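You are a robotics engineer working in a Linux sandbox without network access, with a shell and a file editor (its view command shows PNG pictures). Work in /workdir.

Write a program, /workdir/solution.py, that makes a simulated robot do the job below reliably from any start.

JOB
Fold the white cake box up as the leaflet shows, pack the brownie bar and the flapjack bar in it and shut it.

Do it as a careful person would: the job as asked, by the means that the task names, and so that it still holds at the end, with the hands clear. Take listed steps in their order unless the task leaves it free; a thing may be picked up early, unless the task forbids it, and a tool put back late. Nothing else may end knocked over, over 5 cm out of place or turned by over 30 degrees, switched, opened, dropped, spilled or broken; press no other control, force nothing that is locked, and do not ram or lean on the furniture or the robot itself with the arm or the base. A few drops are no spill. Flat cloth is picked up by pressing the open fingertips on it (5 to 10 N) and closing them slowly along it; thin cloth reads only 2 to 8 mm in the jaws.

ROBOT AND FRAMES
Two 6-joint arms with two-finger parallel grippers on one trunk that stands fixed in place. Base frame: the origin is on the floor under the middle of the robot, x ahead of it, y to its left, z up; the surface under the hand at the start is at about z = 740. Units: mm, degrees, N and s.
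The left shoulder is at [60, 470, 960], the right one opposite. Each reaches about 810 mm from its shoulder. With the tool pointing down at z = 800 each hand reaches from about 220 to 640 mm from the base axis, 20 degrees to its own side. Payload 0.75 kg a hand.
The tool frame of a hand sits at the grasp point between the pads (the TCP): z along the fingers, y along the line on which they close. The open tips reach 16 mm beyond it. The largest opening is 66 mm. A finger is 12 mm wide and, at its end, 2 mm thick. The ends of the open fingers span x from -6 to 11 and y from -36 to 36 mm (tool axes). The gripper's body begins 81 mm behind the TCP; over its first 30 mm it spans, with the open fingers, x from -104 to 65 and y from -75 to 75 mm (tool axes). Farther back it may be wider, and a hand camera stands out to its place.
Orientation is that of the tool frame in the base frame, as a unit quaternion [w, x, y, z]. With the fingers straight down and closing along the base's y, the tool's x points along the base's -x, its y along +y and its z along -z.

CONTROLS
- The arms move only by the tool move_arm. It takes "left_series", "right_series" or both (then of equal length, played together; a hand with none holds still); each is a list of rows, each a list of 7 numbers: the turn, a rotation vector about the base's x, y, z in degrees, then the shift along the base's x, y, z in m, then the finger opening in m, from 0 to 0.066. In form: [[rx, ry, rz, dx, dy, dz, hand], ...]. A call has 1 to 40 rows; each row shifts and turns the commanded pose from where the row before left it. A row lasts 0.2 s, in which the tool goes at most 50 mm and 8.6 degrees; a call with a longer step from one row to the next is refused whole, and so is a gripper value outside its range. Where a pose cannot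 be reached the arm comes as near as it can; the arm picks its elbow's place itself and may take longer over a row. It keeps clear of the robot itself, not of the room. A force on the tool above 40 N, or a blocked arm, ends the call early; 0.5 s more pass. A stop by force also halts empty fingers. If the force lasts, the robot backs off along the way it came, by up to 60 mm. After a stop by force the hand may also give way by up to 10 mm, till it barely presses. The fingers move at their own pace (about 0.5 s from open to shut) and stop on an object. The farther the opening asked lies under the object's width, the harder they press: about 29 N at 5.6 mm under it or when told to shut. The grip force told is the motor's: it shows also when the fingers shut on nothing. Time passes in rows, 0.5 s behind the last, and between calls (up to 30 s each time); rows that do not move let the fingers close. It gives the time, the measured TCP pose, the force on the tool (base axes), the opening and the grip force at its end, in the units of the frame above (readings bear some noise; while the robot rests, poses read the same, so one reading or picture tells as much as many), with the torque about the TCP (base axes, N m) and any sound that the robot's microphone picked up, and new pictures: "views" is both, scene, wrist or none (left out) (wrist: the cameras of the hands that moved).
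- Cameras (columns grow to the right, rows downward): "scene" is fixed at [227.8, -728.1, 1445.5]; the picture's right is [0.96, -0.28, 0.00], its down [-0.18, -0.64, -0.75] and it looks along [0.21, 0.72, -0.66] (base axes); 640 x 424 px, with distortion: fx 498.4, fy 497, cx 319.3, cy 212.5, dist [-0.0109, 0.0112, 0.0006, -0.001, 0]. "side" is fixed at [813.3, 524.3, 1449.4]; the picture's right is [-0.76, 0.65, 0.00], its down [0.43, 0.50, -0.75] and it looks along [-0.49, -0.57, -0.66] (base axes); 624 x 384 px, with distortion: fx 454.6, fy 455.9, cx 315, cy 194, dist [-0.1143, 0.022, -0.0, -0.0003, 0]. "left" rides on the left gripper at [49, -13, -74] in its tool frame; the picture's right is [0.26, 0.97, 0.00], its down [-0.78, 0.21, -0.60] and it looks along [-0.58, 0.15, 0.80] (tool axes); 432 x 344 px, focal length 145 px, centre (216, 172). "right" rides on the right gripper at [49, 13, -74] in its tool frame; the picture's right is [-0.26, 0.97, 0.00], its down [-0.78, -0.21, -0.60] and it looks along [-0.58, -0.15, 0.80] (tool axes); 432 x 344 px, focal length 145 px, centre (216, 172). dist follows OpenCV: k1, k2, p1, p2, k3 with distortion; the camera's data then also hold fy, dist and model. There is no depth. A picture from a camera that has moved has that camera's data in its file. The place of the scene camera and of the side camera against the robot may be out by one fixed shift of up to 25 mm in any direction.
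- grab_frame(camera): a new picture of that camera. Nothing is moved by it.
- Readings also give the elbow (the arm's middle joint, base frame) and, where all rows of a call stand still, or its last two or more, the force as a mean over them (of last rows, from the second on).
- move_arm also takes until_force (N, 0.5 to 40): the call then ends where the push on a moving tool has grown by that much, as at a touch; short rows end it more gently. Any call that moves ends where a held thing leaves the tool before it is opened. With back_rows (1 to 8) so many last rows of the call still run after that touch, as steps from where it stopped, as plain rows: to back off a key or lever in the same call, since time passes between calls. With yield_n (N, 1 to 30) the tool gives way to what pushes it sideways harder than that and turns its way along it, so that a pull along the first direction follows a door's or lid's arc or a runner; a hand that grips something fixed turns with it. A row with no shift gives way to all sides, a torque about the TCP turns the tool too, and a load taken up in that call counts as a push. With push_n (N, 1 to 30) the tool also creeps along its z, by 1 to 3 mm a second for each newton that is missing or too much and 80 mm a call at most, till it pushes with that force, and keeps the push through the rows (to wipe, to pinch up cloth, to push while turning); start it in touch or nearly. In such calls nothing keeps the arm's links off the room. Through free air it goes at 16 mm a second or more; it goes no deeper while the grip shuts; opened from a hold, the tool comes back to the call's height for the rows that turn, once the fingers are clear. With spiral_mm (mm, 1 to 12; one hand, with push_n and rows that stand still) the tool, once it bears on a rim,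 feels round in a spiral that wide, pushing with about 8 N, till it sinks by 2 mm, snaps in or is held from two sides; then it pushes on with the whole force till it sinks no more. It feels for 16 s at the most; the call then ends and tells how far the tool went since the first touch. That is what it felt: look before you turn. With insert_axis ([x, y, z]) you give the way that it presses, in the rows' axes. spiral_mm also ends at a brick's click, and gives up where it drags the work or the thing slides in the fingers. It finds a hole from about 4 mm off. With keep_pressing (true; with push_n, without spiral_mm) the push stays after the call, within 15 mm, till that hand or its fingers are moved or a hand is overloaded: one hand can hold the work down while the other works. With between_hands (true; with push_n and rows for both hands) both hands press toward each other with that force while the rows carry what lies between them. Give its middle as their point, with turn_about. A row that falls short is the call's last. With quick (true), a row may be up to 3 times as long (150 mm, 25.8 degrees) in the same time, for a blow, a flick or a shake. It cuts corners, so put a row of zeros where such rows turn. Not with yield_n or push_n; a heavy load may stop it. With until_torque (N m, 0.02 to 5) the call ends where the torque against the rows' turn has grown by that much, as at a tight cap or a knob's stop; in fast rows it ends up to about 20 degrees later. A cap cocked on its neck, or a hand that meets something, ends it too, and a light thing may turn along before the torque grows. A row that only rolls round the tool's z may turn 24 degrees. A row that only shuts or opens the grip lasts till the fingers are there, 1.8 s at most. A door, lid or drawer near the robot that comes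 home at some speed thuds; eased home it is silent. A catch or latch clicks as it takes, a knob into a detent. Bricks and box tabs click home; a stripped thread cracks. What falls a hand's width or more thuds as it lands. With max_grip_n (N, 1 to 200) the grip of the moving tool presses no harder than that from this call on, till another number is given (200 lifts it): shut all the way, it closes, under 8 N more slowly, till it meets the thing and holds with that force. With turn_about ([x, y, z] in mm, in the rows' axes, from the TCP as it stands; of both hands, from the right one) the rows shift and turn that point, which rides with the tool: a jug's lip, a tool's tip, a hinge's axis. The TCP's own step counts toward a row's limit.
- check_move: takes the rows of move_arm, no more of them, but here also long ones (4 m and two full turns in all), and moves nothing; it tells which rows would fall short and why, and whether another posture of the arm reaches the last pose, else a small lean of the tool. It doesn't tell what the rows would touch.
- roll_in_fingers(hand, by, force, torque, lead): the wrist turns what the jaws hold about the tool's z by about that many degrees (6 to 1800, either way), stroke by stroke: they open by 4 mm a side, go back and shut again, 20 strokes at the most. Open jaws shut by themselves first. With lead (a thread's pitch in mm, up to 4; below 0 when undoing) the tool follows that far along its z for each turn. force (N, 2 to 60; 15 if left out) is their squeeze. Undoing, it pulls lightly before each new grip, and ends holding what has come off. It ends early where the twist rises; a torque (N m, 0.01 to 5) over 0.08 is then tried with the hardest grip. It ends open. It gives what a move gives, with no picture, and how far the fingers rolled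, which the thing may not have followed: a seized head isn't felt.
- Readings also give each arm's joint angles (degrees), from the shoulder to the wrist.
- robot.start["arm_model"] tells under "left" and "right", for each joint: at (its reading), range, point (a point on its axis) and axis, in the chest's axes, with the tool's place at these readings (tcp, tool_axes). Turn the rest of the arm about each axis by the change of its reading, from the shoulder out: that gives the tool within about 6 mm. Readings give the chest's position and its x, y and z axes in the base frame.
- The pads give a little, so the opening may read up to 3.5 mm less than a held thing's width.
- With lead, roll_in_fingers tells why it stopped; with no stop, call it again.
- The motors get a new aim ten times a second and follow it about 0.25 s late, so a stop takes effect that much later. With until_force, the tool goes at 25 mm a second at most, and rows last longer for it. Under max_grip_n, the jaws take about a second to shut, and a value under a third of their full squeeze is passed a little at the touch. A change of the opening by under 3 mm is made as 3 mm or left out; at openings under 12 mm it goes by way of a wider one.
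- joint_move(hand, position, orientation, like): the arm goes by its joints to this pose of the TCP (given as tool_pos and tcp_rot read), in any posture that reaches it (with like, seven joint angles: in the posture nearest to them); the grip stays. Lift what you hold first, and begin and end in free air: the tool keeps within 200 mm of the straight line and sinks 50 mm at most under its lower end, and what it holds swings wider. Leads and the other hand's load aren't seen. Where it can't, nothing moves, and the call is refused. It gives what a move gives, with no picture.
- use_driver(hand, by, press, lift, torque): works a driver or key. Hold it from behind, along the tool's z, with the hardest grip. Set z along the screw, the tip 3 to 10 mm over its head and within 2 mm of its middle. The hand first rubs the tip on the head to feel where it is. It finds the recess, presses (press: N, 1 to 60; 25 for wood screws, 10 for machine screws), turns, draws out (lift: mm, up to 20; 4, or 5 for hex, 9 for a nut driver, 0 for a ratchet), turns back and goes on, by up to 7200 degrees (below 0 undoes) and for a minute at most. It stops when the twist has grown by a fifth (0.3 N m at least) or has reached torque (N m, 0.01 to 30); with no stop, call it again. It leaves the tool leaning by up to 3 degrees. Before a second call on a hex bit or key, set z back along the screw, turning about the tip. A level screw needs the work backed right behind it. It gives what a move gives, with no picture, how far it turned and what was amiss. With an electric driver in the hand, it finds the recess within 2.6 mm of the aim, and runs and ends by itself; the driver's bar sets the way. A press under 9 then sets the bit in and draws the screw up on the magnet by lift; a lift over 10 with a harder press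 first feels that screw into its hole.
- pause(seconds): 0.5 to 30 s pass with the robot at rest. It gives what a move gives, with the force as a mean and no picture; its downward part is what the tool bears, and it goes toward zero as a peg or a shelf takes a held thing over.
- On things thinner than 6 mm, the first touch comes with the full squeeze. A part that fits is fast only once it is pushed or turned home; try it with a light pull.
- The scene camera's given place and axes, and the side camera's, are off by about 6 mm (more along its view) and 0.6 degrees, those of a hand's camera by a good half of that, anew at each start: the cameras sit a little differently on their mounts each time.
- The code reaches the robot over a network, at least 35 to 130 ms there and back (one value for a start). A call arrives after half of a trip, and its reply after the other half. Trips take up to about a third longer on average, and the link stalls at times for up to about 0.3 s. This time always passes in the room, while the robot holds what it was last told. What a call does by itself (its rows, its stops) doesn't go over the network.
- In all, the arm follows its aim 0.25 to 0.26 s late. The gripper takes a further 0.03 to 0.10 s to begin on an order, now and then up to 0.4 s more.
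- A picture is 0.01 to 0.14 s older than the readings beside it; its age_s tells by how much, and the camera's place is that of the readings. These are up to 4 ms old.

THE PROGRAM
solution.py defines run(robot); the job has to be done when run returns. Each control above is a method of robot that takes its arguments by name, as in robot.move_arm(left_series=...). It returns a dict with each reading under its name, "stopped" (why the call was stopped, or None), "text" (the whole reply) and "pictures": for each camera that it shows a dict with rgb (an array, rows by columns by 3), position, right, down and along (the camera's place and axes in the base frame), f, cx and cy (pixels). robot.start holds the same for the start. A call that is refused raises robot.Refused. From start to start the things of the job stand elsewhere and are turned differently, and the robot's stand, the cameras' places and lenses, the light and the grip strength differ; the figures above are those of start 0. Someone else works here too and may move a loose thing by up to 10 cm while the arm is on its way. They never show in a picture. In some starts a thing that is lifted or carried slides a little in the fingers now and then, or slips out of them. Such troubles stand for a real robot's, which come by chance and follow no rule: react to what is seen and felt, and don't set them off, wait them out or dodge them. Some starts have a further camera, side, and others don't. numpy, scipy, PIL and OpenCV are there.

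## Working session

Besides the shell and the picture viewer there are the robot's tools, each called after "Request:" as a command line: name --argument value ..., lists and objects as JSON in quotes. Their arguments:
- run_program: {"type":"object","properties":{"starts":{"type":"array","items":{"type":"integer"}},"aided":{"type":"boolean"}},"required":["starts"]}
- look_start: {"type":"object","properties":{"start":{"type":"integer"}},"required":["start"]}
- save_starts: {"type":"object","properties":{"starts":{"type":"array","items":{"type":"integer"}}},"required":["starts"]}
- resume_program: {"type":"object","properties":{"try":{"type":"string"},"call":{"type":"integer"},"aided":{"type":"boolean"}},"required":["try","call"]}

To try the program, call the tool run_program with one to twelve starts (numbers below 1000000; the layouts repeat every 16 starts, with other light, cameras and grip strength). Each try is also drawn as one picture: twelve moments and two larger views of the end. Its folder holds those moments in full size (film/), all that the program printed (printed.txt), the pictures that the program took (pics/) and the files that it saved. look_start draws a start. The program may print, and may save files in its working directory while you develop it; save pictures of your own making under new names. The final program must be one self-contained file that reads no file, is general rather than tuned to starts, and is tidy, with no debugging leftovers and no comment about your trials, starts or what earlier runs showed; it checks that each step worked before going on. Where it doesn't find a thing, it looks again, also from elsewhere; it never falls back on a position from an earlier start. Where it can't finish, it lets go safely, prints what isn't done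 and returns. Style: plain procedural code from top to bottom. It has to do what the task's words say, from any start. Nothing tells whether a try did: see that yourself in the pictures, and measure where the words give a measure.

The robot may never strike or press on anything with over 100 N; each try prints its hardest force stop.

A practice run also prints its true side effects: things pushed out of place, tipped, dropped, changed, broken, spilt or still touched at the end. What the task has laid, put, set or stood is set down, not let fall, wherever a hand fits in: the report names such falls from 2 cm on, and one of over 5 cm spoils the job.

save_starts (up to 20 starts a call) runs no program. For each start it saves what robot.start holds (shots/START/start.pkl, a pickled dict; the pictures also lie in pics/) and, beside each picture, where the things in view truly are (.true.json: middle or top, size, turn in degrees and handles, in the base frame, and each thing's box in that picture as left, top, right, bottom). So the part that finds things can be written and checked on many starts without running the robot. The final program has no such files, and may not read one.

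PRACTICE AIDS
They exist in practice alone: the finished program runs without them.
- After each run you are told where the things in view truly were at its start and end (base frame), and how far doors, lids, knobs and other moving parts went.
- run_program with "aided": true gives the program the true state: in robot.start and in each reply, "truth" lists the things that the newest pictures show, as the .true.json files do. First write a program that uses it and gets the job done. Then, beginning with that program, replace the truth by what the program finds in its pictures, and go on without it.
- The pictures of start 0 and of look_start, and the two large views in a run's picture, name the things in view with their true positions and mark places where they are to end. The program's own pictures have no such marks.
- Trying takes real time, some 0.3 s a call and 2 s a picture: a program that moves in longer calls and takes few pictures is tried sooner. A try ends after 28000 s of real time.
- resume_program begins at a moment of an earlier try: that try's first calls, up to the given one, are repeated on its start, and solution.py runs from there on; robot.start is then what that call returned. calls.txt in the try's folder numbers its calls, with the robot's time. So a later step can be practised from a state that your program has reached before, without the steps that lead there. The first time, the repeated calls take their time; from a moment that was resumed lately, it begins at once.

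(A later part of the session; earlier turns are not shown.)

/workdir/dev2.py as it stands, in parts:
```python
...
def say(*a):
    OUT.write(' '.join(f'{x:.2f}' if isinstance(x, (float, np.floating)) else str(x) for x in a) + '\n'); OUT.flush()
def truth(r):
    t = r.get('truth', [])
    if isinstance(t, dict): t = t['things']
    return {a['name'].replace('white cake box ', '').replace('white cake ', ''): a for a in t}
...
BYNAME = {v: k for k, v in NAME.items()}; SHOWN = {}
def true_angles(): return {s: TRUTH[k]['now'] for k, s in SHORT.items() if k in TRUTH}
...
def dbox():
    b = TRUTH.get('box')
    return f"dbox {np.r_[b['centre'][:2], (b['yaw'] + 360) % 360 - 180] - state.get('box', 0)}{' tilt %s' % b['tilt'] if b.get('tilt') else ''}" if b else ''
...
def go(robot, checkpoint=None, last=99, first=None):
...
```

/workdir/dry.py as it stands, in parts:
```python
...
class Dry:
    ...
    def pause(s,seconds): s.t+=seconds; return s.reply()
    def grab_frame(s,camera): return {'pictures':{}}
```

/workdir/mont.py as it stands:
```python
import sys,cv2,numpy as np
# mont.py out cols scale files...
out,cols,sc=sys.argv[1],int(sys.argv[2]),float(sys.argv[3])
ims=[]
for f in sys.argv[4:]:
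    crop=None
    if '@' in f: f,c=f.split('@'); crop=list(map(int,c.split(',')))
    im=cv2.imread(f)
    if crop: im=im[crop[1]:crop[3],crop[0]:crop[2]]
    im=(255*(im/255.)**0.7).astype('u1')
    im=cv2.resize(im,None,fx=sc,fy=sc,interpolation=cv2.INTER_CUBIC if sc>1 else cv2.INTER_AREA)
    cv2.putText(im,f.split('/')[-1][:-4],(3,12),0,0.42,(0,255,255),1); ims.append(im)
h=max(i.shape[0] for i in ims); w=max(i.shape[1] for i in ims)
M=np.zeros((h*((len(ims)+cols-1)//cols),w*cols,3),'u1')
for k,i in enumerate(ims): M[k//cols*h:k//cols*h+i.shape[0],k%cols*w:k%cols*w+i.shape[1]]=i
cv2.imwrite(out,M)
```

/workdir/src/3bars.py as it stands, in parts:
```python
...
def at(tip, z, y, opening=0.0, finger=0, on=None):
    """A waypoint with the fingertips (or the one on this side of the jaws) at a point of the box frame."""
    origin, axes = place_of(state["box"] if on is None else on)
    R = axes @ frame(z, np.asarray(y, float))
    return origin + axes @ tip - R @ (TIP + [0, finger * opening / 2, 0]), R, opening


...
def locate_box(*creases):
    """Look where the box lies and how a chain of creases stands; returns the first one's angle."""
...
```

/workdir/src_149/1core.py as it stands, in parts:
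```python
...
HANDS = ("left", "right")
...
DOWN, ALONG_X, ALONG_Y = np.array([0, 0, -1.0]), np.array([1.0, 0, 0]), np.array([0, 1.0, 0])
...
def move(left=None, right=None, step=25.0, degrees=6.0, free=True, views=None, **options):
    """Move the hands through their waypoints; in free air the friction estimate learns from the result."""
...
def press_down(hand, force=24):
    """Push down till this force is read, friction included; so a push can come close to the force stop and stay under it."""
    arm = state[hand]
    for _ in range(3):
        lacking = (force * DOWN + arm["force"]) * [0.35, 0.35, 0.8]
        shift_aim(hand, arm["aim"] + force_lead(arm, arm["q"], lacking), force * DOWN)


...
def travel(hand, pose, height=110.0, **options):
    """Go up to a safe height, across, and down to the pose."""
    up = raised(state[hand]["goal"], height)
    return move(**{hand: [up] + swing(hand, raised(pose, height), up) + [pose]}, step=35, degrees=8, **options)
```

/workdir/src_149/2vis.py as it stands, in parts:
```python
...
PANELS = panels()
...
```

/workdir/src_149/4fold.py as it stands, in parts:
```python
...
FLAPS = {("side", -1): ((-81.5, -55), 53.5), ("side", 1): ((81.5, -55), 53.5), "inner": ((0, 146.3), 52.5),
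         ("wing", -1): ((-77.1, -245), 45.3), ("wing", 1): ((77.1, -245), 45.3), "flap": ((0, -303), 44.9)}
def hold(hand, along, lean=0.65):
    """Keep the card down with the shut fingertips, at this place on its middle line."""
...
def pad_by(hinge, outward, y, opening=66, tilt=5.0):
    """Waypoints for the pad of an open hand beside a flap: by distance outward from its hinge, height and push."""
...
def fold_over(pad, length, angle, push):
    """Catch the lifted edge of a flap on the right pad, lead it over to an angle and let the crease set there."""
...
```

View /workdir/v/m.png

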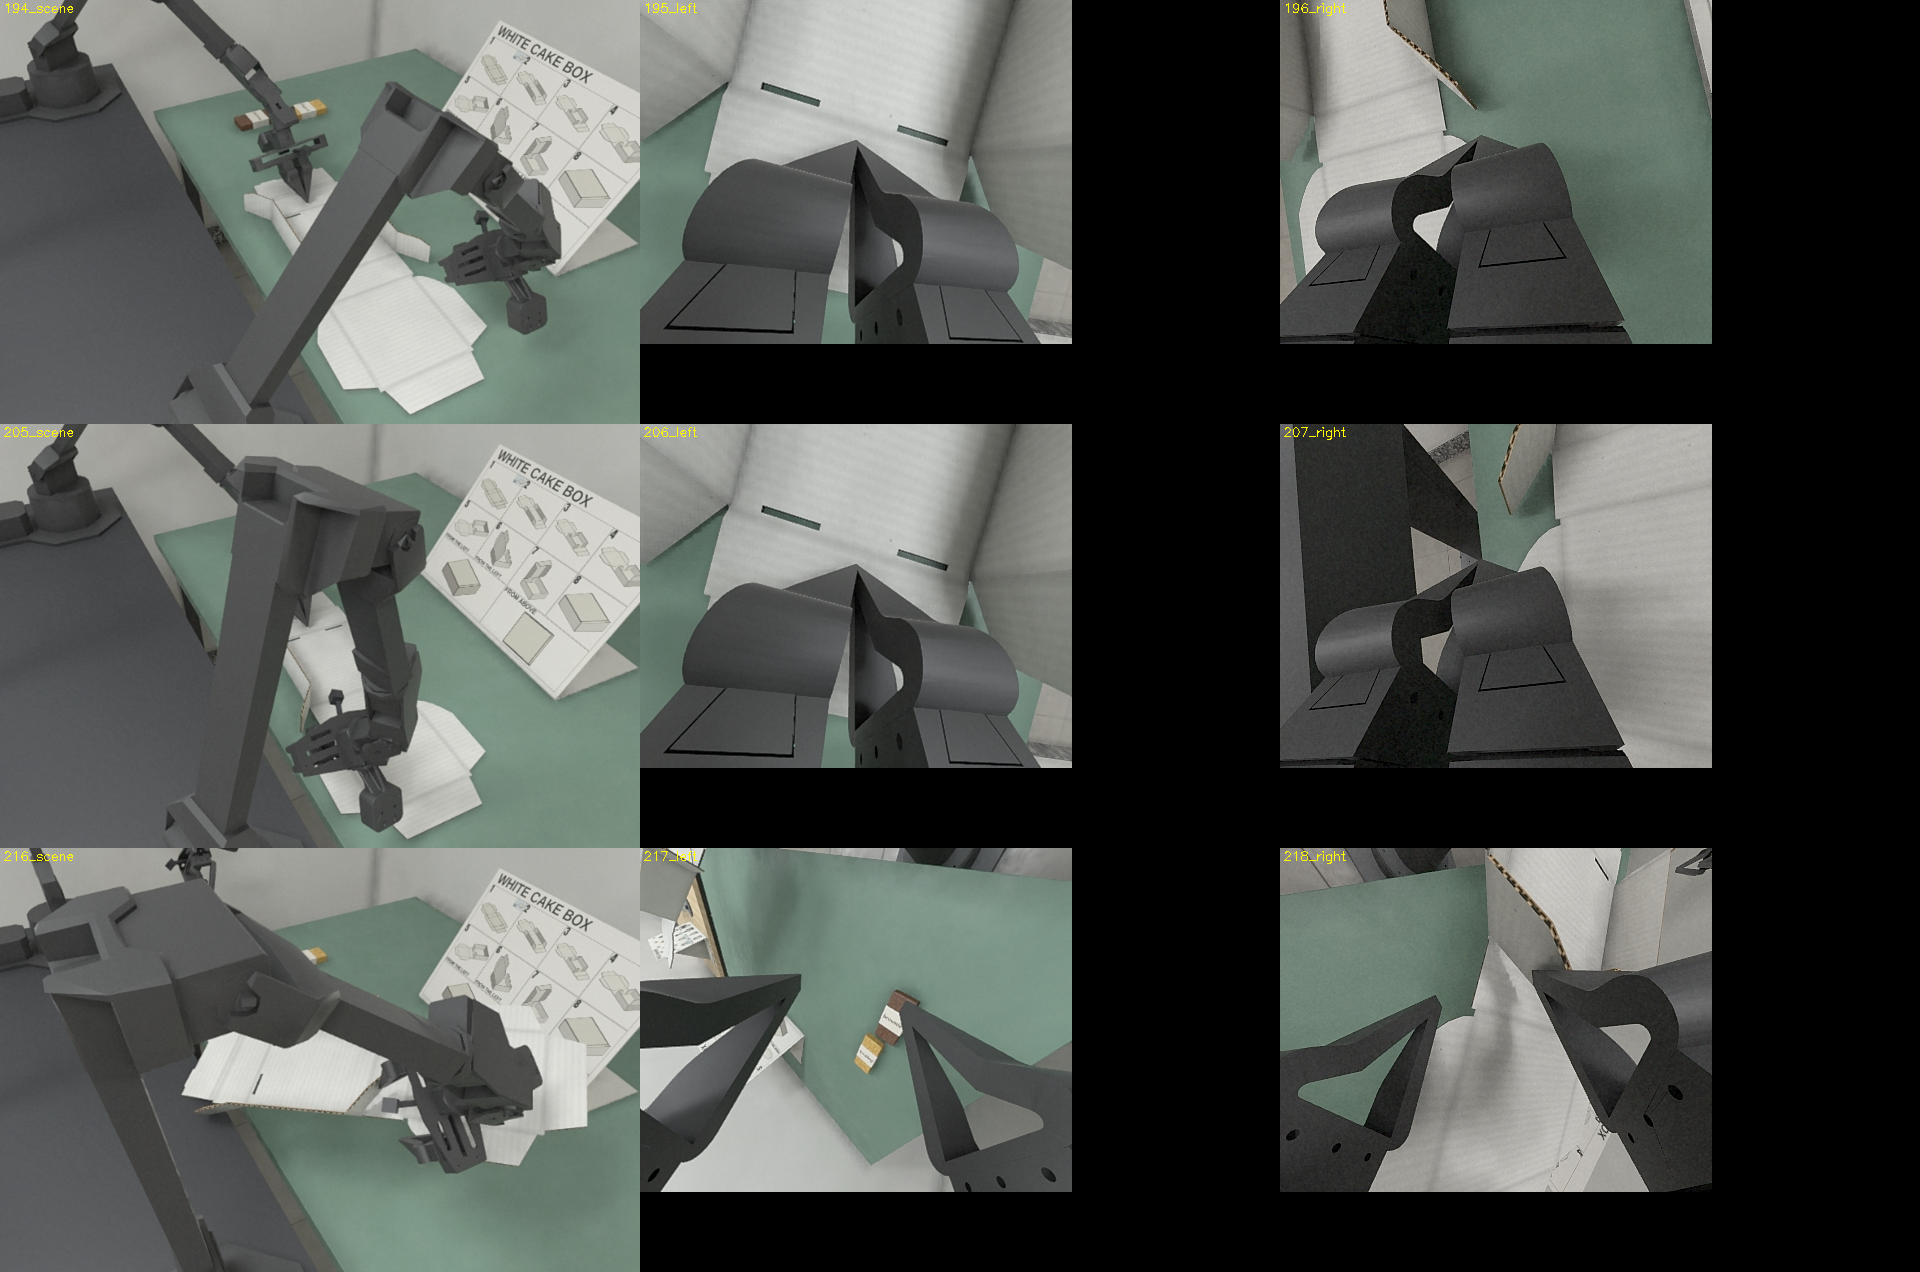

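```bash
cd /workdir; cp solution.py final_151.py; cp -r src src_151; cat b2.sh; cat >> dev2.py <<'EOF'
def peek(robot):
    r = robot.pause(seconds=0.5)
    for k in r:
        if k.startswith(('left', 'right')): say(k, r[k])
    for c in ('scene', 'left', 'right'):
        TRUTH.update(truth(robot.grab_frame(camera=c)))
    say(true_angles()); say(TRUTH['box'])
EOF
./b2.sh 'def run(robot): peek(robot)'; tail -3 solution.py
```

```text
#!/bin/bash
# b2.sh [exp]: build the final program, or the program with the harness and an experiment
cd /workdir; cat src/*.py > solution.py
if [ -n "$1" ]; then n=$(wc -l < solution.py); { echo "HARNESS = $n; HARNESS_END = $((n + 1 + $(wc -l < dev2.py)))"; cat dev2.py; echo "$1"; } >> solution.py; fi
python3 -m py_compile solution.py; python3 -m pyflakes solution.py 2>/dev/null | head
        TRUTH.update(truth(robot.grab_frame(camera=c)))
    say(true_angles()); say(TRUTH['box'])
def run(robot): peek(robot)
```

Request:
resume_program --try "151_start1018" --call 177 --aided true

```text
start 1018: the program ran to its end; ended at 413 s after 4 calls; force stops 0; side effects: cake box front is still touched; cake box right back ear is still touched; picture: runs/152_start1018/film.png
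truly, at the start (base frame, mm): white cake box middle [425.0, -81.0, 741.0], turned 176.0 degrees; brownie bar middle [322.0, 174.0, 749.0], turned -9.0 degrees; white cake box inside top [425.0, -83.0, 743.0], turned 176.0 degrees; flapjack bar middle [457.0, 212.0, 749.0], turned -56.0 degrees; white cake box inner wall middle [439.0, 91.0, 741.0], turned to -0.0 degrees (shut 90.0, open 0.0); white cake box wall top middle [436.0, 61.0, 741.0], turned to -0.0 degrees (shut 90.0, open 0.0); white cake box right front ear middle [326.0, 39.0, 741.0], turned to -0.0 degrees (shut 90.0, open 0.0); white cake box front wall middle [434.0, 32.0, 741.0], turned to -0.0 degrees (shut 90.0, open 0.0); white cake box right side middle [317.0, -73.0, 741.0], turned to -0.0 degrees (shut 90.0, open 0.0); white cake box right back ear middle [309.0, -185.0, 741.0], turned to 0.0 degrees (shut 90.0, open 0.0); white cake box left front ear middle [542.0, 23.0, 741.0], turned to -0.0 degrees (shut 90.0, open 0.0); white cake box back wall middle [417.0, -194.0, 741.0], turned to -0.0 degrees (shut 90.0, open 0.0); white cake box right lid wing middle [311.0, -298.0, 741.0], turned to 0.0 degrees (shut 90.0, open 0.0); white cake box left side middle [533.0, -90.0, 741.0], turned to -0.0 degrees (shut 90.0, open 0.0); white cake box lid middle [408.0, -302.0, 741.0], turned to 0.0 degrees (shut 90.0, open 0.0); white cake box left back ear middle [524.0, -202.0, 741.0], turned to 0.0 degrees (shut 90.0, open 0.0)
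truly, at the end (base frame, mm): white cake box middle [390.0, -103.0, 742.0], turned 176.0 degrees; brownie bar middle [433.0, 326.0, 749.0], turned 90.0 degrees; white cake box inside top [390.0, -105.0, 743.0], turned 176.0 degrees; flapjack bar middle [551.0, 308.0, 749.0], turned -91.0 degrees; white cake box front wall middle [397.0, 10.0, 741.0], turned to 0.1 degrees (shut 90.0, open 0.0); white cake box wall top middle [398.0, 40.0, 741.0], turned to 0.1 degrees (shut 90.0, open 0.0); white cake box right back ear middle [286.0, -204.0, 769.0], turned to -36.8 degrees (shut 90.0, open 0.0); white cake box inner wall middle [400.0, 69.0, 742.0], turned to 0.0 degrees (shut 90.0, open 0.0); white cake box right lid wing middle [278.0, -322.0, 742.0], turned to 0.0 degrees (shut 90.0, open 0.0); white cake box right front ear middle [299.0, 9.0, 769.0], turned to -36.8 degrees (shut 90.0, open 0.0); white cake box left front ear middle [495.0, -3.0, 768.0], turned to -36.6 degrees (shut 90.0, open 0.0); white cake box back wall middle [383.0, -216.0, 742.0], turned to -0.3 degrees (shut 90.0, open 0.0); white cake box right side middle [310.0, -98.0, 768.0], turned to 93.3 degrees (shut 90.0, open 0.0); white cake box left side middle [471.0, -108.0, 768.0], turned to 89.3 degrees (shut 90.0, open 0.0); white cake box lid middle [376.0, -324.0, 741.0], turned to 0.2 degrees (shut 90.0, open 0.0); white cake box left back ear middle [437.0, -187.0, 769.0], turned to 95.4 degrees (shut 90.0, open 0.0)
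truly, parts that move: white cake box inner wall turns from 90 (shut) to 0 (open) degrees: -0 at the start, -0 to -0 on the way, 0 at the end; white cake box wall top turns from 90 (shut) to 0 (open) degrees: -0 at the start, -0 to 0.1 on the way, 0.1 at the end; white cake box right front ear turns from 90 (shut) to 0 (open) degrees: -0 at the start, -68 to -0 on the way, -36.8 at the end; white cake box front wall turns from 90 (shut) to 0 (open) degrees: -0 at the start, -0 to 0.3 on the way, 0.1 at the end; white cake box right side turns from 90 (shut) to 0 (open) degrees: -0 at the start, -0 to 157.7 on the way, 93.3 at the end; white cake box right back ear turns from 90 (shut) to 0 (open) degrees: 0 at the start, -68 to 0 on the way, -36.8 at the end; white cake box left front ear turns from 90 (shut) to 0 (open) degrees: -0 at the start, -69.4 to -0 on the way, -36.6 at the end; white cake box back wall turns from 90 (shut) to 0 (open) degrees: -0 at the start, -1.4 to 0.1 on the way, -0.3 at the end
```

Request:
resume_program --try "151_start1018" --call 178 --aided true

```text
start 1018: the program ran to its end; ended at 416 s after 4 calls; force stops 1, the hardest at 48 N; side effects: cake box front is still touched; cake box right back ear is still touched; picture: runs/153_start1018/film.png
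truly, at the start (base frame, mm): white cake box middle [425.0, -81.0, 741.0], turned 176.0 degrees; brownie bar middle [322.0, 174.0, 749.0], turned -9.0 degrees; white cake box inside top [425.0, -83.0, 743.0], turned 176.0 degrees; flapjack bar middle [457.0, 212.0, 749.0], turned -56.0 degrees; white cake box inner wall middle [439.0, 91.0, 741.0], turned to -0.0 degrees (shut 90.0, open 0.0); white cake box wall top middle [436.0, 61.0, 741.0], turned to -0.0 degrees (shut 90.0, open 0.0); white cake box right front ear middle [326.0, 39.0, 741.0], turned to -0.0 degrees (shut 90.0, open 0.0); white cake box front wall middle [434.0, 32.0, 741.0], turned to -0.0 degrees (shut 90.0, open 0.0); white cake box right side middle [317.0, -73.0, 741.0], turned to -0.0 degrees (shut 90.0, open 0.0); white cake box right back ear middle [309.0, -185.0, 741.0], turned to 0.0 degrees (shut 90.0, open 0.0); white cake box left front ear middle [542.0, 23.0, 741.0], turned to -0.0 degrees (shut 90.0, open 0.0); white cake box back wall middle [417.0, -194.0, 741.0], turned to -0.0 degrees (shut 90.0, open 0.0); white cake box right lid wing middle [311.0, -298.0, 741.0], turned to 0.0 degrees (shut 90.0, open 0.0); white cake box left side middle [533.0, -90.0, 741.0], turned to -0.0 degrees (shut 90.0, open 0.0); white cake box lid middle [408.0, -302.0, 741.0], turned to 0.0 degrees (shut 90.0, open 0.0); white cake box left back ear middle [524.0, -202.0, 741.0], turned to 0.0 degrees (shut 90.0, open 0.0)
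truly, at the end (base frame, mm): white cake box middle [404.0, -98.0, 743.0], turned -179.0 degrees; brownie bar middle [433.0, 326.0, 749.0], turned 90.0 degrees; white cake box inside top [404.0, -100.0, 745.0], turned -179.0 degrees; flapjack bar middle [551.0, 308.0, 749.0], turned -91.0 degrees; white cake box front wall middle [402.0, 15.0, 741.0], turned to 1.3 degrees (shut 90.0, open 0.0); white cake box wall top middle [401.0, 45.0, 742.0], turned to 0.1 degrees (shut 90.0, open 0.0); white cake box right back ear middle [343.0, -208.0, 769.0], turned to 25.2 degrees (shut 90.0, open 0.0); white cake box inner wall middle [401.0, 75.0, 742.0], turned to 0.0 degrees (shut 90.0, open 0.0); white cake box right front ear middle [310.0, 8.0, 771.0], turned to -36.8 degrees (shut 90.0, open 0.0); white cake box right lid wing middle [310.0, -324.0, 742.0], turned to 0.2 degrees (shut 90.0, open 0.0); white cake box back wall middle [406.0, -211.0, 744.0], turned to -5.4 degrees (shut 90.0, open 0.0); white cake box left front ear middle [501.0, 11.0, 767.0], turned to -36.6 degrees (shut 90.0, open 0.0); white cake box lid middle [407.0, -319.0, 742.0], turned to 4.1 degrees (shut 90.0, open 0.0); white cake box right side middle [329.0, -99.0, 769.0], turned to 104.4 degrees (shut 90.0, open 0.0); white cake box left side middle [486.0, -96.0, 770.0], turned to 89.3 degrees (shut 90.0, open 0.0); white cake box left back ear middle [458.0, -177.0, 772.0], turned to 95.3 degrees (shut 90.0, open 0.0)
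truly, parts that move: white cake box inner wall turns from 90 (shut) to 0 (open) degrees: -0 at the start, -0 to -0 on the way, 0 at the end; white cake box wall top turns from 90 (shut) to 0 (open) degrees: -0 at the start, -0 to 0.1 on the way, 0.1 at the end; white cake box right front ear turns from 90 (shut) to 0 (open) degrees: -0 at the start, -36.8 to -0 on the way, -36.8 at the end; white cake box front wall turns from 90 (shut) to 0 (open) degrees: -0 at the start, -0 to 1.9 on the way, 1.3 at the end; white cake box right side turns from 90 (shut) to 0 (open) degrees: -0 at the start, -0 to 108.9 on the way, 104.4 at the end; white cake box right back ear turns from 90 (shut) to 0 (open) degrees: 0 at the start, -36.8 to 25.6 on the way, 25.2 at the end; white cake box left front ear turns from 90 (shut) to 0 (open) degrees: -0 at the start, -36.6 to -0 on the way, -36.6 at the end; white cake box back wall turns from 90 (shut) to 0 (open) degrees: -0 at the start, -7.9 to -0 on the way, -5.4 at the end
```

```bash
cd /workdir; cat runs/152_start1018/out.txt | cut -c1-400; cat runs/153_start1018/out.txt | cut -c1-400; ls runs/15[23]_start1018/pics; python3 mont.py v/m.png 2 1.8 $(ls runs/152_start1018/pics/*right.png | tail -1) $(ls runs/153_start1018/pics/*right.png | tail -1) $(ls runs/152_start1018/pics/*left.png | tail -1) $(ls runs/153_start1018/pics/*left.png | tail -1)
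```

```text
left_tool_pos [398.3, 12.2, 761.0]
left_tcp_rot [0.194, 0.679, -0.669, 0.231]
left_wrist_force [0.9, -1.9, 23.5]
left_mean force [0.7, -2.11, 23.81]
left_ft_torque [-0.12, -0.19, -0.02]
left_width 0.00
left_grip_force 17.70
left_joint angles [46.3, 45.3, 0.0, 87.7, 50.9, 27.4, 95.2]
left_elbow [236.0, 285.1, 1129.1]
right_tool_pos [251.1, -233.3, 764.7]
right_tcp_rot [-0.313, 0.636, 0.687, 0.161]
right_wrist_force [-5.7, -5.3, 6.6]
right_mean force [-5.69, -4.55, 6.15]
right_ft_torque [0.2, 0.11, 0.18]
right_width 0.00
right_grip_force 18.20
right_joint angles [25.6, 25.7, 0.0, 139.2, 78.5, 42.1, 38.2]
right_elbow [225.9, -391.1, 1204.0]
{'RS': 93.3, 'LS': 89.3, 'RFE': -36.8, 'LFE': -36.6, 'RBE': -36.8, 'LBE': 95.4, 'FW': 0.1, 'WT': 0.1, 'IW': 0.0, 'BW': -0.3, 'LID': 0.2, 'RW': 0.0}
{'name': 'white cake box', 'centre': [390.0, -103.0, 742.0], 'size': [163.0, 173.0, 3.0], 'yaw': 176.0, 'tilt': 0, 'foot_top_z': [740.0, 743.0]}
left_tool_pos [403.6, 17.0, 761.6]
left_tcp_rot [0.194, 0.682, -0.666, 0.231]
left_wrist_force [2.5, -1.1, 0.9]
left_mean force [3.1, -0.69, 0.8]
left_ft_torque [0.02, 0.24, -0.17]
left_width 0.00
left_grip_force 17.70
left_joint angles [45.6, 45.2, 0.0, 87.7, 50.8, 27.7, 95.0]
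left_elbow [238.0, 288.1, 1129.1]
right_tool_pos [313.9, -234.0, 769.9]
right_tcp_rot [-0.225, 0.683, 0.653, 0.237]
right_wrist_force [1.3, -0.8, -0.1]
right_mean force [1.95, -0.74, 0.05]
right_ft_torque [-0.02, -0.01, 0.12]
right_width 56.30
right_grip_force 0.00
right_joint angles [24.4, 23.7, 0.0, 137.4, 91.4, 33.5, 31.3]
right_elbow [220.0, -398.0, 1210.9]
{'RS': 104.5, 'LS': 89.3, 'RFE': -36.8, 'LFE': -36.6, 'RBE': 25.2, 'LBE': 95.3, 'FW': 1.3, 'WT': 0.1, 'IW': 0.0, 'BW': -5.4, 'LID': 4.1, 'RW': 0.2}
{'name': 'white cake box', 'centre': [404.0, -98.0, 743.0], 'size': [163.0, 173.0, 3.0], 'yaw': -179.0, 'tilt': 1, 'foot_top_z': [740.0, 747.0]}
runs/152_start1018/pics:
218_scene.json
218_scene.png
219_left.json
219_left.png
220_right.json
220_right.png

runs/153_start1018/pics:
220_scene.json
220_scene.png
221_left.json
221_left.png
222_right.json
222_right.png
```

View /workdir/v/m.png

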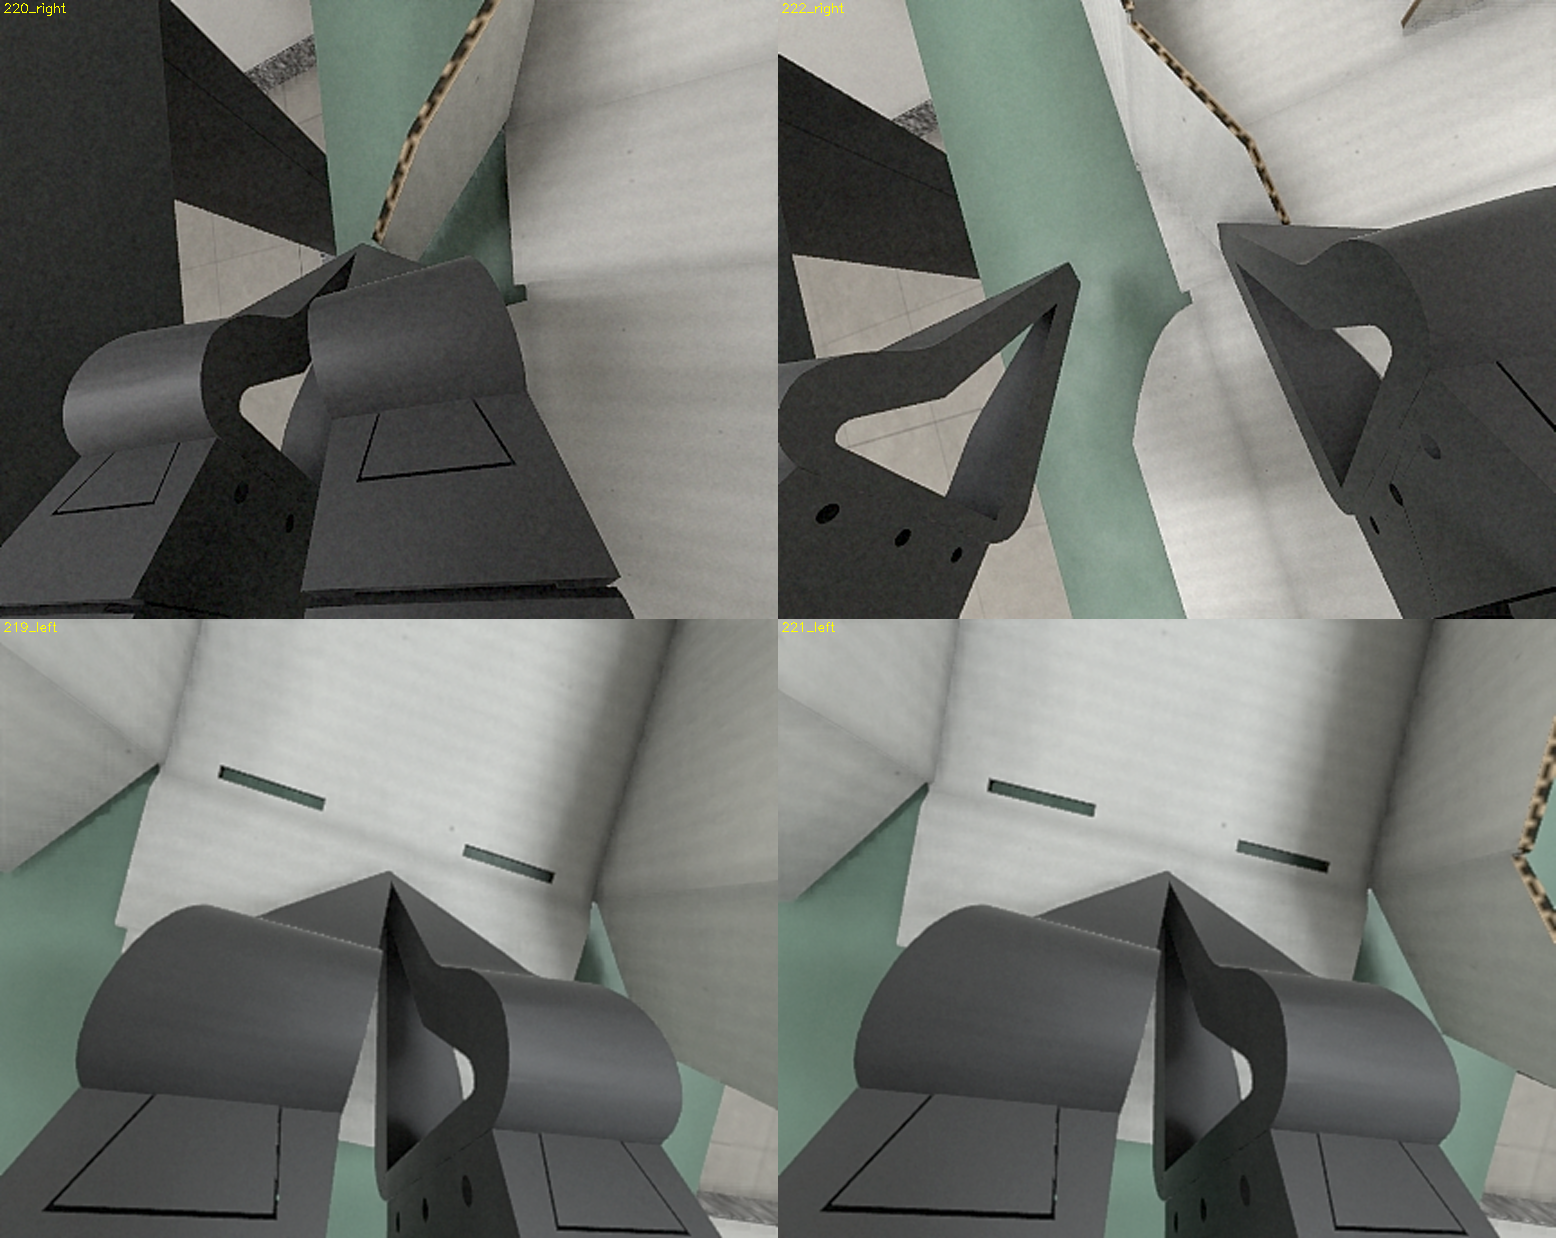

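```bash
cd /workdir; ./b2.sh "def run(robot):
    trace_send('fold_ear', keys=('RS','RBE','LS','LBE','BW','LID')); go(robot, last=10)"; cat s2.sh; cat show.sh
```

```text
#!/bin/bash
# compact summary of a run call: s2.sh [NNN]
n=${1:-$(ls -d /workdir/runs/* | tail -1 | xargs basename | cut -c1-3)}
for d in /workdir/runs/${n}_*; do echo "== $(basename $d) $(grep STEP $d/out.txt | tail -1 | cut -d' ' -f2-8)"
grep -E 'STOP|RETRY|FAILED|PRINT|SEARCH|TEXT|END|HEARD' $d/out.txt | grep -v 'HEARD.*click' | grep -v 'PRINT.*stopped in' | sed -E 's/stopped in //; s/the force on the tool passed its limit//; s/\(the read[^[]*//; s/^ +//' | cut -c1-150; grep -A8 Traceback $d/printed.txt | tail -4; done
#!/bin/bash
# show.sh NNN : trace lines of a run, shortened
for d in /workdir/runs/${1}_*; do echo "== $(basename $d)"; grep -v -e '^  #.* grip' -e '^CP' $d/out.txt | sed -E 's/(Spy|f|send|logged|go|any_resume|<lambda>|after|wrap):[0-9]+>?//g; s/(roll_front|press_hard|seat_tabs|pinch_wall):[0-9]+>//g; s/(bear|grip|press_down):[0-9]+(>shift_aim:[0-9]+)?/\1/; s/the held thing left.*/left/; s/the force on the tool passed its limit//' | cut -c1-${2:-150}; grep -A8 Traceback $d/printed.txt | tail -4; done
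```

Request:
run_program --starts '[1018]' --aided true

```text
start 1018: the program ran to its end; ended at 439 s after 201 calls; force stops 0; side effects: cake box front is still touched; picture: runs/154_start1018/film.png
truly, at the start (base frame, mm): white cake box middle [425.0, -81.0, 741.0], turned 176.0 degrees; brownie bar middle [322.0, 174.0, 749.0], turned -9.0 degrees; white cake box inside top [425.0, -83.0, 743.0], turned 176.0 degrees; flapjack bar middle [457.0, 212.0, 749.0], turned -56.0 degrees; white cake box inner wall middle [439.0, 91.0, 741.0], turned to -0.0 degrees (shut 90.0, open 0.0); white cake box wall top middle [436.0, 61.0, 741.0], turned to -0.0 degrees (shut 90.0, open 0.0); white cake box right front ear middle [326.0, 39.0, 741.0], turned to -0.0 degrees (shut 90.0, open 0.0); white cake box front wall middle [434.0, 32.0, 741.0], turned to -0.0 degrees (shut 90.0, open 0.0); white cake box right side middle [317.0, -73.0, 741.0], turned to -0.0 degrees (shut 90.0, open 0.0); white cake box right back ear middle [309.0, -185.0, 741.0], turned to 0.0 degrees (shut 90.0, open 0.0); white cake box left front ear middle [542.0, 23.0, 741.0], turned to -0.0 degrees (shut 90.0, open 0.0); white cake box back wall middle [417.0, -194.0, 741.0], turned to -0.0 degrees (shut 90.0, open 0.0); white cake box right lid wing middle [311.0, -298.0, 741.0], turned to 0.0 degrees (shut 90.0, open 0.0); white cake box left side middle [533.0, -90.0, 741.0], turned to -0.0 degrees (shut 90.0, open 0.0); white cake box lid middle [408.0, -302.0, 741.0], turned to 0.0 degrees (shut 90.0, open 0.0); white cake box left back ear middle [524.0, -202.0, 741.0], turned to 0.0 degrees (shut 90.0, open 0.0)
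truly, at the end (base frame, mm): white cake box middle [395.0, -104.0, 742.0], turned 177.0 degrees; brownie bar middle [427.0, 327.0, 749.0], turned 89.0 degrees; white cake box inside top [395.0, -105.0, 743.0], turned 177.0 degrees; flapjack bar middle [550.0, 312.0, 749.0], turned -90.0 degrees; white cake box front wall middle [400.0, 10.0, 741.0], turned to -0.0 degrees (shut 90.0, open 0.0); white cake box wall top middle [401.0, 39.0, 741.0], turned to 0.1 degrees (shut 90.0, open 0.0); white cake box right back ear middle [338.0, -182.0, 769.0], turned to 94.6 degrees (shut 90.0, open 0.0); white cake box inner wall middle [403.0, 69.0, 742.0], turned to 0.0 degrees (shut 90.0, open 0.0); white cake box right side middle [313.0, -100.0, 768.0], turned to 88.5 degrees (shut 90.0, open 0.0); white cake box right front ear middle [300.0, 8.0, 768.0], turned to -36.3 degrees (shut 90.0, open 0.0); white cake box left front ear middle [499.0, -2.0, 768.0], turned to -37.5 degrees (shut 90.0, open 0.0); white cake box back wall middle [389.0, -217.0, 742.0], turned to -0.0 degrees (shut 90.0, open 0.0); white cake box left back ear middle [443.0, -187.0, 768.0], turned to 94.6 degrees (shut 90.0, open 0.0); white cake box left side middle [476.0, -108.0, 768.0], turned to 89.6 degrees (shut 90.0, open 0.0); white cake box right lid wing middle [286.0, -323.0, 742.0], turned to 0.0 degrees (shut 90.0, open 0.0); white cake box lid middle [384.0, -325.0, 742.0], turned to 0.0 degrees (shut 90.0, open 0.0)
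truly, parts that move: white cake box inner wall turns from 90 (shut) to 0 (open) degrees: -0 at the start, -0 to -0 on the way, 0 at the end; white cake box wall top turns from 90 (shut) to 0 (open) degrees: -0 at the start, -0 to 0.1 on the way, 0.1 at the end; white cake box right front ear turns from 90 (shut) to 0 (open) degrees: -0 at the start, -67.6 to -0 on the way, -36.3 at the end; white cake box front wall turns from 90 (shut) to 0 (open) degrees: -0 at the start, -0 to 0.3 on the way, -0 at the end; white cake box right side turns from 90 (shut) to 0 (open) degrees: -0 at the start, -0 to 157.6 on the way, 88.5 at the end; white cake box right back ear turns from 90 (shut) to 0 (open) degrees: 0 at the start, -67.6 to 159.3 on the way, 94.6 at the end; white cake box left front ear turns from 90 (shut) to 0 (open) degrees: -0 at the start, -70.6 to -0 on the way, -37.5 at the end; white cake box back wall turns from 90 (shut) to 0 (open) degrees: -0 at the start, -1.4 to -0 on the way, -0 at the end
```

```bash
cd /workdir; ./show.sh 154 190 | tail -42; grep -l "STOP.*fold_ear" runs/*/out.txt | wc -l; grep "STOP.*fold_ear" runs/1[0-9][0-9]_*/out.txt | grep -v "held thing" | cut -c1-220 | tail -20;  grep -h "fold_ear" runs/149*/printed.txt runs/151*/printed.txt | cut -c1-140 | sort | uniq -c; cat runs/149*/printed.txt | cut -c1-140 | sort | uniq -c
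```

```text
  #89 bar flapjack 0.70 [552. 316.  90.] true [550.0, 312.0, 749.0] 90.00 0
  plan ('left', array([428., 331.,  89.]), array([430., 315.,  90.]), (0, 0))
  plan ('left', array([552., 316.,  90.]), array([550., 315.,  90.]), (0, 0))
STEP 4 move_on sides ok call 91 t=244 cpu=0 peak 16 l move_on:1347>clear_bars:967>find_bar:852>overlook:843>travel:352 | 
  #96 located [396.9 -95.5  -0.8] dbox [-4.9 -2.5 -0.2] bare 0.000 | 
  LIFT RS True [4 w3 g6][3 w-4 g9] 
STEP 5 lift_flap RS ok call 108 t=271 cpu=0 peak 21 r lift_flap:1087 | RS=16
  #113 located [401.8 -94.5  -0.6] dbox [-3.8 -2.5 -0.4] bare 0.000 | 
  LIFT LS True [-0 w5 g6][-6 w2 g7] 
STEP 6 lift_flap LS ok call 125 t=296 cpu=0 peak 27 r lift_flap:1084 | LS=18
  #128 located [395.9 -97.1  -1.5] dbox [-4.9 -2.9 -0.5] bare 0.002 RS 16/16 | 
  #132 located [395.8 -97.   -1.5] dbox [-4.8 -3.  -0.5] bare 0.000 | 
  #148 located [397.5 -99.3  -1.4] dbox [-4.5 -2.7 -0.6] bare 0.005 RS 95/93 | RS=93 RFE=-36 RBE=-36
STEP 7 fold_flap RS ok call 149 t=343 cpu=1 peak 26 r fold_flap:1143>fold_over:1119 | 
  #152 located [397.2 -99.4  -1.3] dbox [-4.2 -2.6 -0.7] bare 0.005 LS 19/18 | 
  #162 located [396.1 -99.7  -1.5] dbox [-4.1 -2.3 -0.5] bare 0.011 LS 93/94 | LS=94 LFE=-38 LBE=-38
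STEP 8 fold_flap LS ok call 163 t=370 cpu=1 peak 25 r fold_flap:1143>fold_over:1117 | 
  #169 located [396.9 -99.5  -1.7] dbox [-4.9 -2.5 -0.3] bare 0.008 | 
#176 travel:352 L x3 [97 5][97 5] w0.0 g16.8 F[-6 3 24] R[127 -180  40] F[1 0 4] 93.3/-36.3/93.7/-37.6/-0.0/0.0 d -3 -5 0 
  #179 located [ 398.9 -102.4   -2. ] dbox [-4.9 -2.6  0. ] bare 0.019 | 
#180 fold_ear:1166 L x1 [100  5][100  5] w0.0 g16.7 F[-5 2 24] R[133 -128  16] F[-13 -4  7] 93.3/-36.3/93.7/-37.6/-0.0/0.0 d -5 -3 0 
#181 fold_ear:1169 L x0 [100  5][100  5] w0.0 g17.1 F[-3 2 23] R[68 -94 16] F[0 -2 -8] 93.3/-36.2/92.0/84.3/-1.4/1.1 d -5 -3 -1 
#182 brush:287 L x0 [100  5][100  5] w0.0 g17.0 F[-3 3 24] R[74 -50 13] F[-13 -9  3] 93.3/-36.2/91.1/158.9/-0.1/0.1 d -6 -3 -1 
#184 fold_ear:1172 L x0 [100  5][100  5] w0.0 g17.0 F[-2 2 24] R[52 -53 14] F[14 9 -8] 93.3/-36.2/89.6/94.6/-0.1/0.1 d -6 -3 -1 
#185 fold_ear:1173 L x0 [100  5][100  5] w0.0 g17.0 F[-4 2 24] R[56 -54 74] F[0 1 -8] 93.3/-36.2/89.6/94.6/-0.1/0.1 d -6 -3 -1 
  #185 ear LBE 95/95
STEP 9 fold_ear 1 -1 ok call 186 t=409 cpu=1 peak 25 l fold_ear:1164>travel:352 | LS=90 LBE=95
#187 travel:352 L x0 [100  5][100  5] w0.0 g16.6 F[-2 1 24] R[-130 -178  42] F[-1 0 6] 93.3/-36.2/89.6/94.6/-0.1/0.1 d -6 -3 -1 
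  #190 located [ 398.3 -102.3   -2.6] dbox [-5.3 -2.7 -0.4] bare 0.024 | 
#191 fold_ear:1166 L x0 [100  5][100  5] w0.0 g16.2 F[-2 1 24] R[-129 -128  15] F[-7 -5 7] 93.3/-36.2/89.6/94.6/-0.1/0.1 d -5 -3 0 
#192 fold_ear:1169 L x0 [100  5][100  5] w0.0 g16.8 F[-1 2 24] R[-70 -93 16] F[-1 -2 -8] 85.7/84.9/89.6/94.6/-0.2/0.1 d -5 -2 0 
  STOP 193 fold_ear:1170>brush:287 stopped in row 11 (right hand): left
#193 brush:287 L x1 [101  5][101  5] w0.0 g16.9 F[-1 0 3] R[-73 -48 17] F[1 1 0] 89.4/157.4/89.6/94.6/-0.0/0.0 d -3 -2 0 
#194 shift_aim:264 L x1 [101  5][101  5] w0.0 g16.7 F[10 -12 12] R[-73 -48 17] F[-1 0 0] 89.1/156.9/89.6/94.6/-0.0/0.0 d -3 -2 0 
#195 shift_aim:264 L x1 [101  5][101  5] w0.0 g16.9 F[8 -10 20] R[-73 -48 17] F[1 0 0] 88.6/156.4/89.6/94.6/-0.0/0.0 d -3 -2 0 
#196 shift_aim:264 L x1 [101  5][101  5] w0.0 g17.1 F[1 -3 22] R[-73 -48 17] F[0 0 -1] 88.6/156.4/89.6/94.6/-0.0/0.0 d -3 -2 0 
#197 brush:287 L x1 [101  5][101  5] w0.0 g17.0 F[0 -1 22] R[-75 -49 13] F[-8 -8 3] 88.5/159.3/89.6/94.6/-0.0/0.0 d -3 -2 0 
#199 fold_ear:1172 L x1 [101  5][101  5] w0.0 g16.4 F[0 -2 23] R[-52 -54 14] F[-9 -6 4] 88.5/94.6/89.6/94.6/-0.0/0.0 d -3 -2 0 
#200 fold_ear:1173 L x1 [101  5][101  5] w0.0 g16.6 F[0 -2 22] R[-59 -55 70] F[-2  0 -10] 88.5/94.6/89.6/94.6/-0.0/0.0 d -3 -2 0 
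  #200 ear RBE 90/95
STEP 10 fold_ear -1 -1 ok call 201 t=439 cpu=1 peak 24 l fold_ear:1169 | RS=88 RBE=95
END RS=88 LS=90 RFE=-36 LFE=-38 RBE=95 LBE=95 FW=-0 WT=0 IW=0 BW=-0 LID=0 RW=0 LW=0 LF=0 [  9. 432.   9.] [133. 424.   9.]
7
      1 Cut short in fold_ear: stopped in row 15 (right hand): the force on the tool passed its limit at 48 N (the readings are from after the stop)
      1 Cut short in fold_ear: the box isn't where it was
      1 Cut short in fold_ear: the left hand can't reach [ 132. -152.  861.]
      1 Cut short in fold_ear: the left hand can't reach [ 145. -175.  861.]
      2 Cut short in fold_ear: the left hand can't reach [ 146. -173.  861.]
      1 Cut short in fold_ear: the left hand can't reach [ 162. -173.  861.]
      1 Cut short in fold_ear: the left hand can't reach [ 170. -176.  861.]
      1 Cut short in fold_ear: the left hand can't reach [ 204. -188.  861.]
      1 Cut short in fold_ear: the left hand can't reach [ 204. -189.  861.]
      1 Cut short in fold_ear: the left hand can't reach [ 205. -189.  861.]
      1 Cut short in fold_ear: the left hand can't reach [412. -19. 755.]
      1 Cut short: stopped in row 2 (right hand): the force on the tool passed its limit at 40 N (the readings are from after the stop); the command
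      1 Cut short: stopped in row 3 (right hand): the force on the tool passed its limit at 40 N (the readings are from after the stop); the command
      1 Cut short: stopped in row 6 (left hand): the held thing left the tool; the commanded pose is now the measured one
      1 Cut short: stopped in row 7 (left hand): the held thing left the tool; the commanded pose is now the measured one
     12 The box is folded, packed and shut.
```

```bash
cd /workdir; cat > exp_ear.py <<'EOF'
def ear_tools(side, end):
    def fingers(inner, outer, along, height, lean=0.8, tilt=0.0):
        z = (-0.012 * max(0, inner - 105) * (side < 0) - side * tilt, -lean * end, -1)
        return at((side * (inner + outer) / 2, end * (83.2 + along), height), z, -end * ALONG_X, outer - inner)
    def sweep(a, outer=0, lean=0.8, up=0, out=0, tilt=0.0):
        across, along = (45 + out) * np.sin(np.radians(a)), (45 + out) * np.cos(np.radians(a))
        inner = 82.7 - across + 1.5 * np.sign(along)
        return fingers(inner, max(inner, outer), along + 7, 13 + up + across * (0.12 if a <= 90 else 0.08), lean, tilt)
    return fingers, sweep
def ear_trial(tag, side, end, start, way, single):
    hand = "left" if end > 0 else "right"
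    S, E = BYNAME['side', side], BYNAME['ear', side, end]; W, L = ('BW', 'LID') if end < 0 else ('FW', 'WT')
    out = []
    try:
        move(**{hand: start}, step=10)
        for part in ([way] if single else [[w] for w in way]):
            r = move(**{hand: part}, step=8, free=False, views='wrist'); a = true_angles()
            out.append(f"{a[E]:.0f}:{a[S]:.0f}/{a[W]:.1f}/F{np.linalg.norm(r[hand + '_wrist_force']):.0f}")
    except Failed as e:
        out.append('STOP'); press_down(HANDS[hand == 'left'])
    move(**{hand: way[::-1][1:] + [start]}, step=8, free=False, views='wrist'); a = true_angles()
    say(tag, *out, f"| back {a[E]:.0f}:{a[S]:.0f}", dbox())
def ears(robot, cp, side, end, over):
    go(robot, cp, last=0); KEEP[0] = False
    name = ('side', side); (hinge, length), outward = FLAPS[name], PANELS[name][1]
    if over:
        hold('left', 35); fold_over(pad_by(hinge, outward, ALONG_X), 40, over, 7)
    fingers, sweep = ear_tools(side, end); hand = "left" if end > 0 else "right"
    hold(*(("right", -25) if end > 0 else ("left", 100)))
    travel(hand, fingers(130, 130, 95, 45), 90); locate_box()
    move(**{hand: [fingers(130, 130, 72, 15), fingers(130, 130, 46, 13)]}, step=10)
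    return fingers, sweep
EOF
./b2.sh "$(cat exp_ear.py)
def run(robot):
    side, end = -1, -1
    fingers, sweep = ears(robot, ('154_start1018', 8), side, end, 0)
    start = fingers(130, 130, 46, 13)
    A = (-10, 5, 15, 25, 38)
    S = {'now ': [sweep(a, 70 * (a > 28)) for a in A],
         'low ': [sweep(a, 70 * (a > 28), 1.3, -3, 3) for a in A],
         'rise': [sweep(a, 70 * (a > 28), 0.8, u) for a, u in zip(A, (-4, -4, 3, 10, 16))],
         'both': [sweep(a, 70 * (a > 28), 1.3, u, 3) for a, u in zip(A, (-4, -4, 3, 10, 16))],
         'tilt': [sweep(a, 0, 0.8, 0, 0, 0.3) for a in A]}
    for k, way in S.items():
        ear_trial(k, side, end, start, way, False)
    for k, way in S.items():
        ear_trial(k, side, end, start, way, True)
"
```

```text
(no output)
```

Request:
resume_program --try "154_start1018" --call 163 --aided true

```text
start 1018: the program crashed; ended at 410 s after 30 calls; force stops 2, the hardest at 44 N; side effects: cake box front is still touched; cake box lid is still touched; cake box right back ear is still touched; picture: runs/155_start1018/film.png
truly, at the start (base frame, mm): white cake box middle [425.0, -81.0, 741.0], turned 176.0 degrees; brownie bar middle [322.0, 174.0, 749.0], turned -9.0 degrees; white cake box inside top [425.0, -83.0, 743.0], turned 176.0 degrees; flapjack bar middle [457.0, 212.0, 749.0], turned -56.0 degrees; white cake box inner wall middle [439.0, 91.0, 741.0], turned to -0.0 degrees (shut 90.0, open 0.0); white cake box wall top middle [436.0, 61.0, 741.0], turned to -0.0 degrees (shut 90.0, open 0.0); white cake box right front ear middle [326.0, 39.0, 741.0], turned to -0.0 degrees (shut 90.0, open 0.0); white cake box front wall middle [434.0, 32.0, 741.0], turned to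 -0.0 degrees (shut 90.0, open 0.0); white cake box right side middle [317.0, -73.0, 741.0], turned to -0.0 degrees (shut 90.0, open 0.0); white cake box right back ear middle [309.0, -185.0, 741.0], turned to 0.0 degrees (shut 90.0, open 0.0); white cake box left front ear middle [542.0, 23.0, 741.0], turned to -0.0 degrees (shut 90.0, open 0.0); white cake box back wall middle [417.0, -194.0, 741.0], turned to -0.0 degrees (shut 90.0, open 0.0); white cake box right lid wing middle [311.0, -298.0, 741.0], turned to 0.0 degrees (shut 90.0, open 0.0); white cake box left side middle [533.0, -90.0, 741.0], turned to -0.0 degrees (shut 90.0, open 0.0); white cake box lid middle [408.0, -302.0, 741.0], turned to 0.0 degrees (shut 90.0, open 0.0); white cake box left back ear middle [524.0, -202.0, 741.0], turned to 0.0 degrees (shut 90.0, open 0.0)
truly, at the end (base frame, mm): white cake box middle [400.0, -99.0, 742.0], turned 179.0 degrees; brownie bar middle [427.0, 327.0, 749.0], turned 89.0 degrees; white cake box inside top [400.0, -100.0, 743.0], turned 179.0 degrees; flapjack bar middle [550.0, 312.0, 749.0], turned -90.0 degrees; white cake box front wall middle [402.0, 14.0, 741.0], turned to 0.1 degrees (shut 90.0, open 0.0); white cake box wall top middle [402.0, 44.0, 742.0], turned to 0.1 degrees (shut 90.0, open 0.0); white cake box right back ear middle [321.0, -209.0, 769.0], turned to 13.0 degrees (shut 90.0, open 0.0); white cake box inner wall middle [403.0, 74.0, 742.0], turned to 0.0 degrees (shut 90.0, open 0.0); white cake box right lid wing middle [298.0, -322.0, 742.0], turned to 0.1 degrees (shut 90.0, open 0.0); white cake box back wall middle [398.0, -212.0, 742.0], turned to -0.2 degrees (shut 90.0, open 0.0); white cake box right front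 ear middle [301.0, 10.0, 767.0], turned to -36.7 degrees (shut 90.0, open 0.0); white cake box left front ear middle [499.0, 6.0, 769.0], turned to -37.6 degrees (shut 90.0, open 0.0); white cake box lid middle [396.0, -320.0, 741.0], turned to 0.2 degrees (shut 90.0, open 0.0); white cake box right side middle [316.0, -97.0, 768.0], turned to 85.6 degrees (shut 90.0, open 0.0); white cake box left side middle [480.0, -100.0, 768.0], turned to 93.6 degrees (shut 90.0, open 0.0); white cake box left back ear middle [496.0, -207.0, 769.0], turned to -37.5 degrees (shut 90.0, open 0.0)
truly, parts that move: white cake box inner wall turns from 90 (shut) to 0 (open) degrees: -0 at the start, -0 to -0 on the way, 0 at the end; white cake box wall top turns from 90 (shut) to 0 (open) degrees: -0 at the start, -0 to 0.1 on the way, 0.1 at the end; white cake box right front ear turns from 90 (shut) to 0 (open) degrees: -0 at the start, -67.6 to -0 on the way, -36.7 at the end; white cake box front wall turns from 90 (shut) to 0 (open) degrees: -0 at the start, -0 to 0.3 on the way, 0.1 at the end; white cake box right side turns from 90 (shut) to 0 (open) degrees: -0 at the start, -0 to 157.6 on the way, 85.6 at the end; white cake box right back ear turns from 90 (shut) to 0 (open) degrees: 0 at the start, -67.6 to 39.2 on the way, 13 at the end; white cake box left front ear turns from 90 (shut) to 0 (open) degrees: -0 at the start, -70.6 to -0 on the way, -37.6 at the end; white cake box back wall turns from 90 (shut) to 0 (open) degrees: -0 at the start, -0.6 to -0 on the way, -0.2 at the end
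Traceback (most recent call last):
  File "solution.py", line 1742, in run
    ear_trial(k, side, end, start, way, False)
    ~~~~~~~~~^^^^^^^^^^^^^^^^^^^^^^^^^^^^^^^^^
  File "solution.py", line 1719, in ear_trial
    move(**{hand: way[::-1][1:] + [start]}, step=8, free=False, views='wrist'); a = true_angles()
    ~~~~^^^^^^^^^^^^^^^^^^^^^^^^^^^^^^^^^^^^^^^^^^^^^^^^^^^^^^^^^^^^^^^^^^^^^^
  File "solution.py", line 1621, in f
    r = plain(*a, **k); after(r, *a, **k); return r
  File "solution.py", line 247, in move
    reply = send({hand: rows[first:first + 40] for hand, rows in series.items()}, **options)
  File "solution.py", line 230, in send
    raise Failed(why)
<run_path>.Failed: stopped in row 6 (right hand): the force on the tool passed its limit at 40 N (the readings are from after the stop); the commanded pose is now the measured one
```

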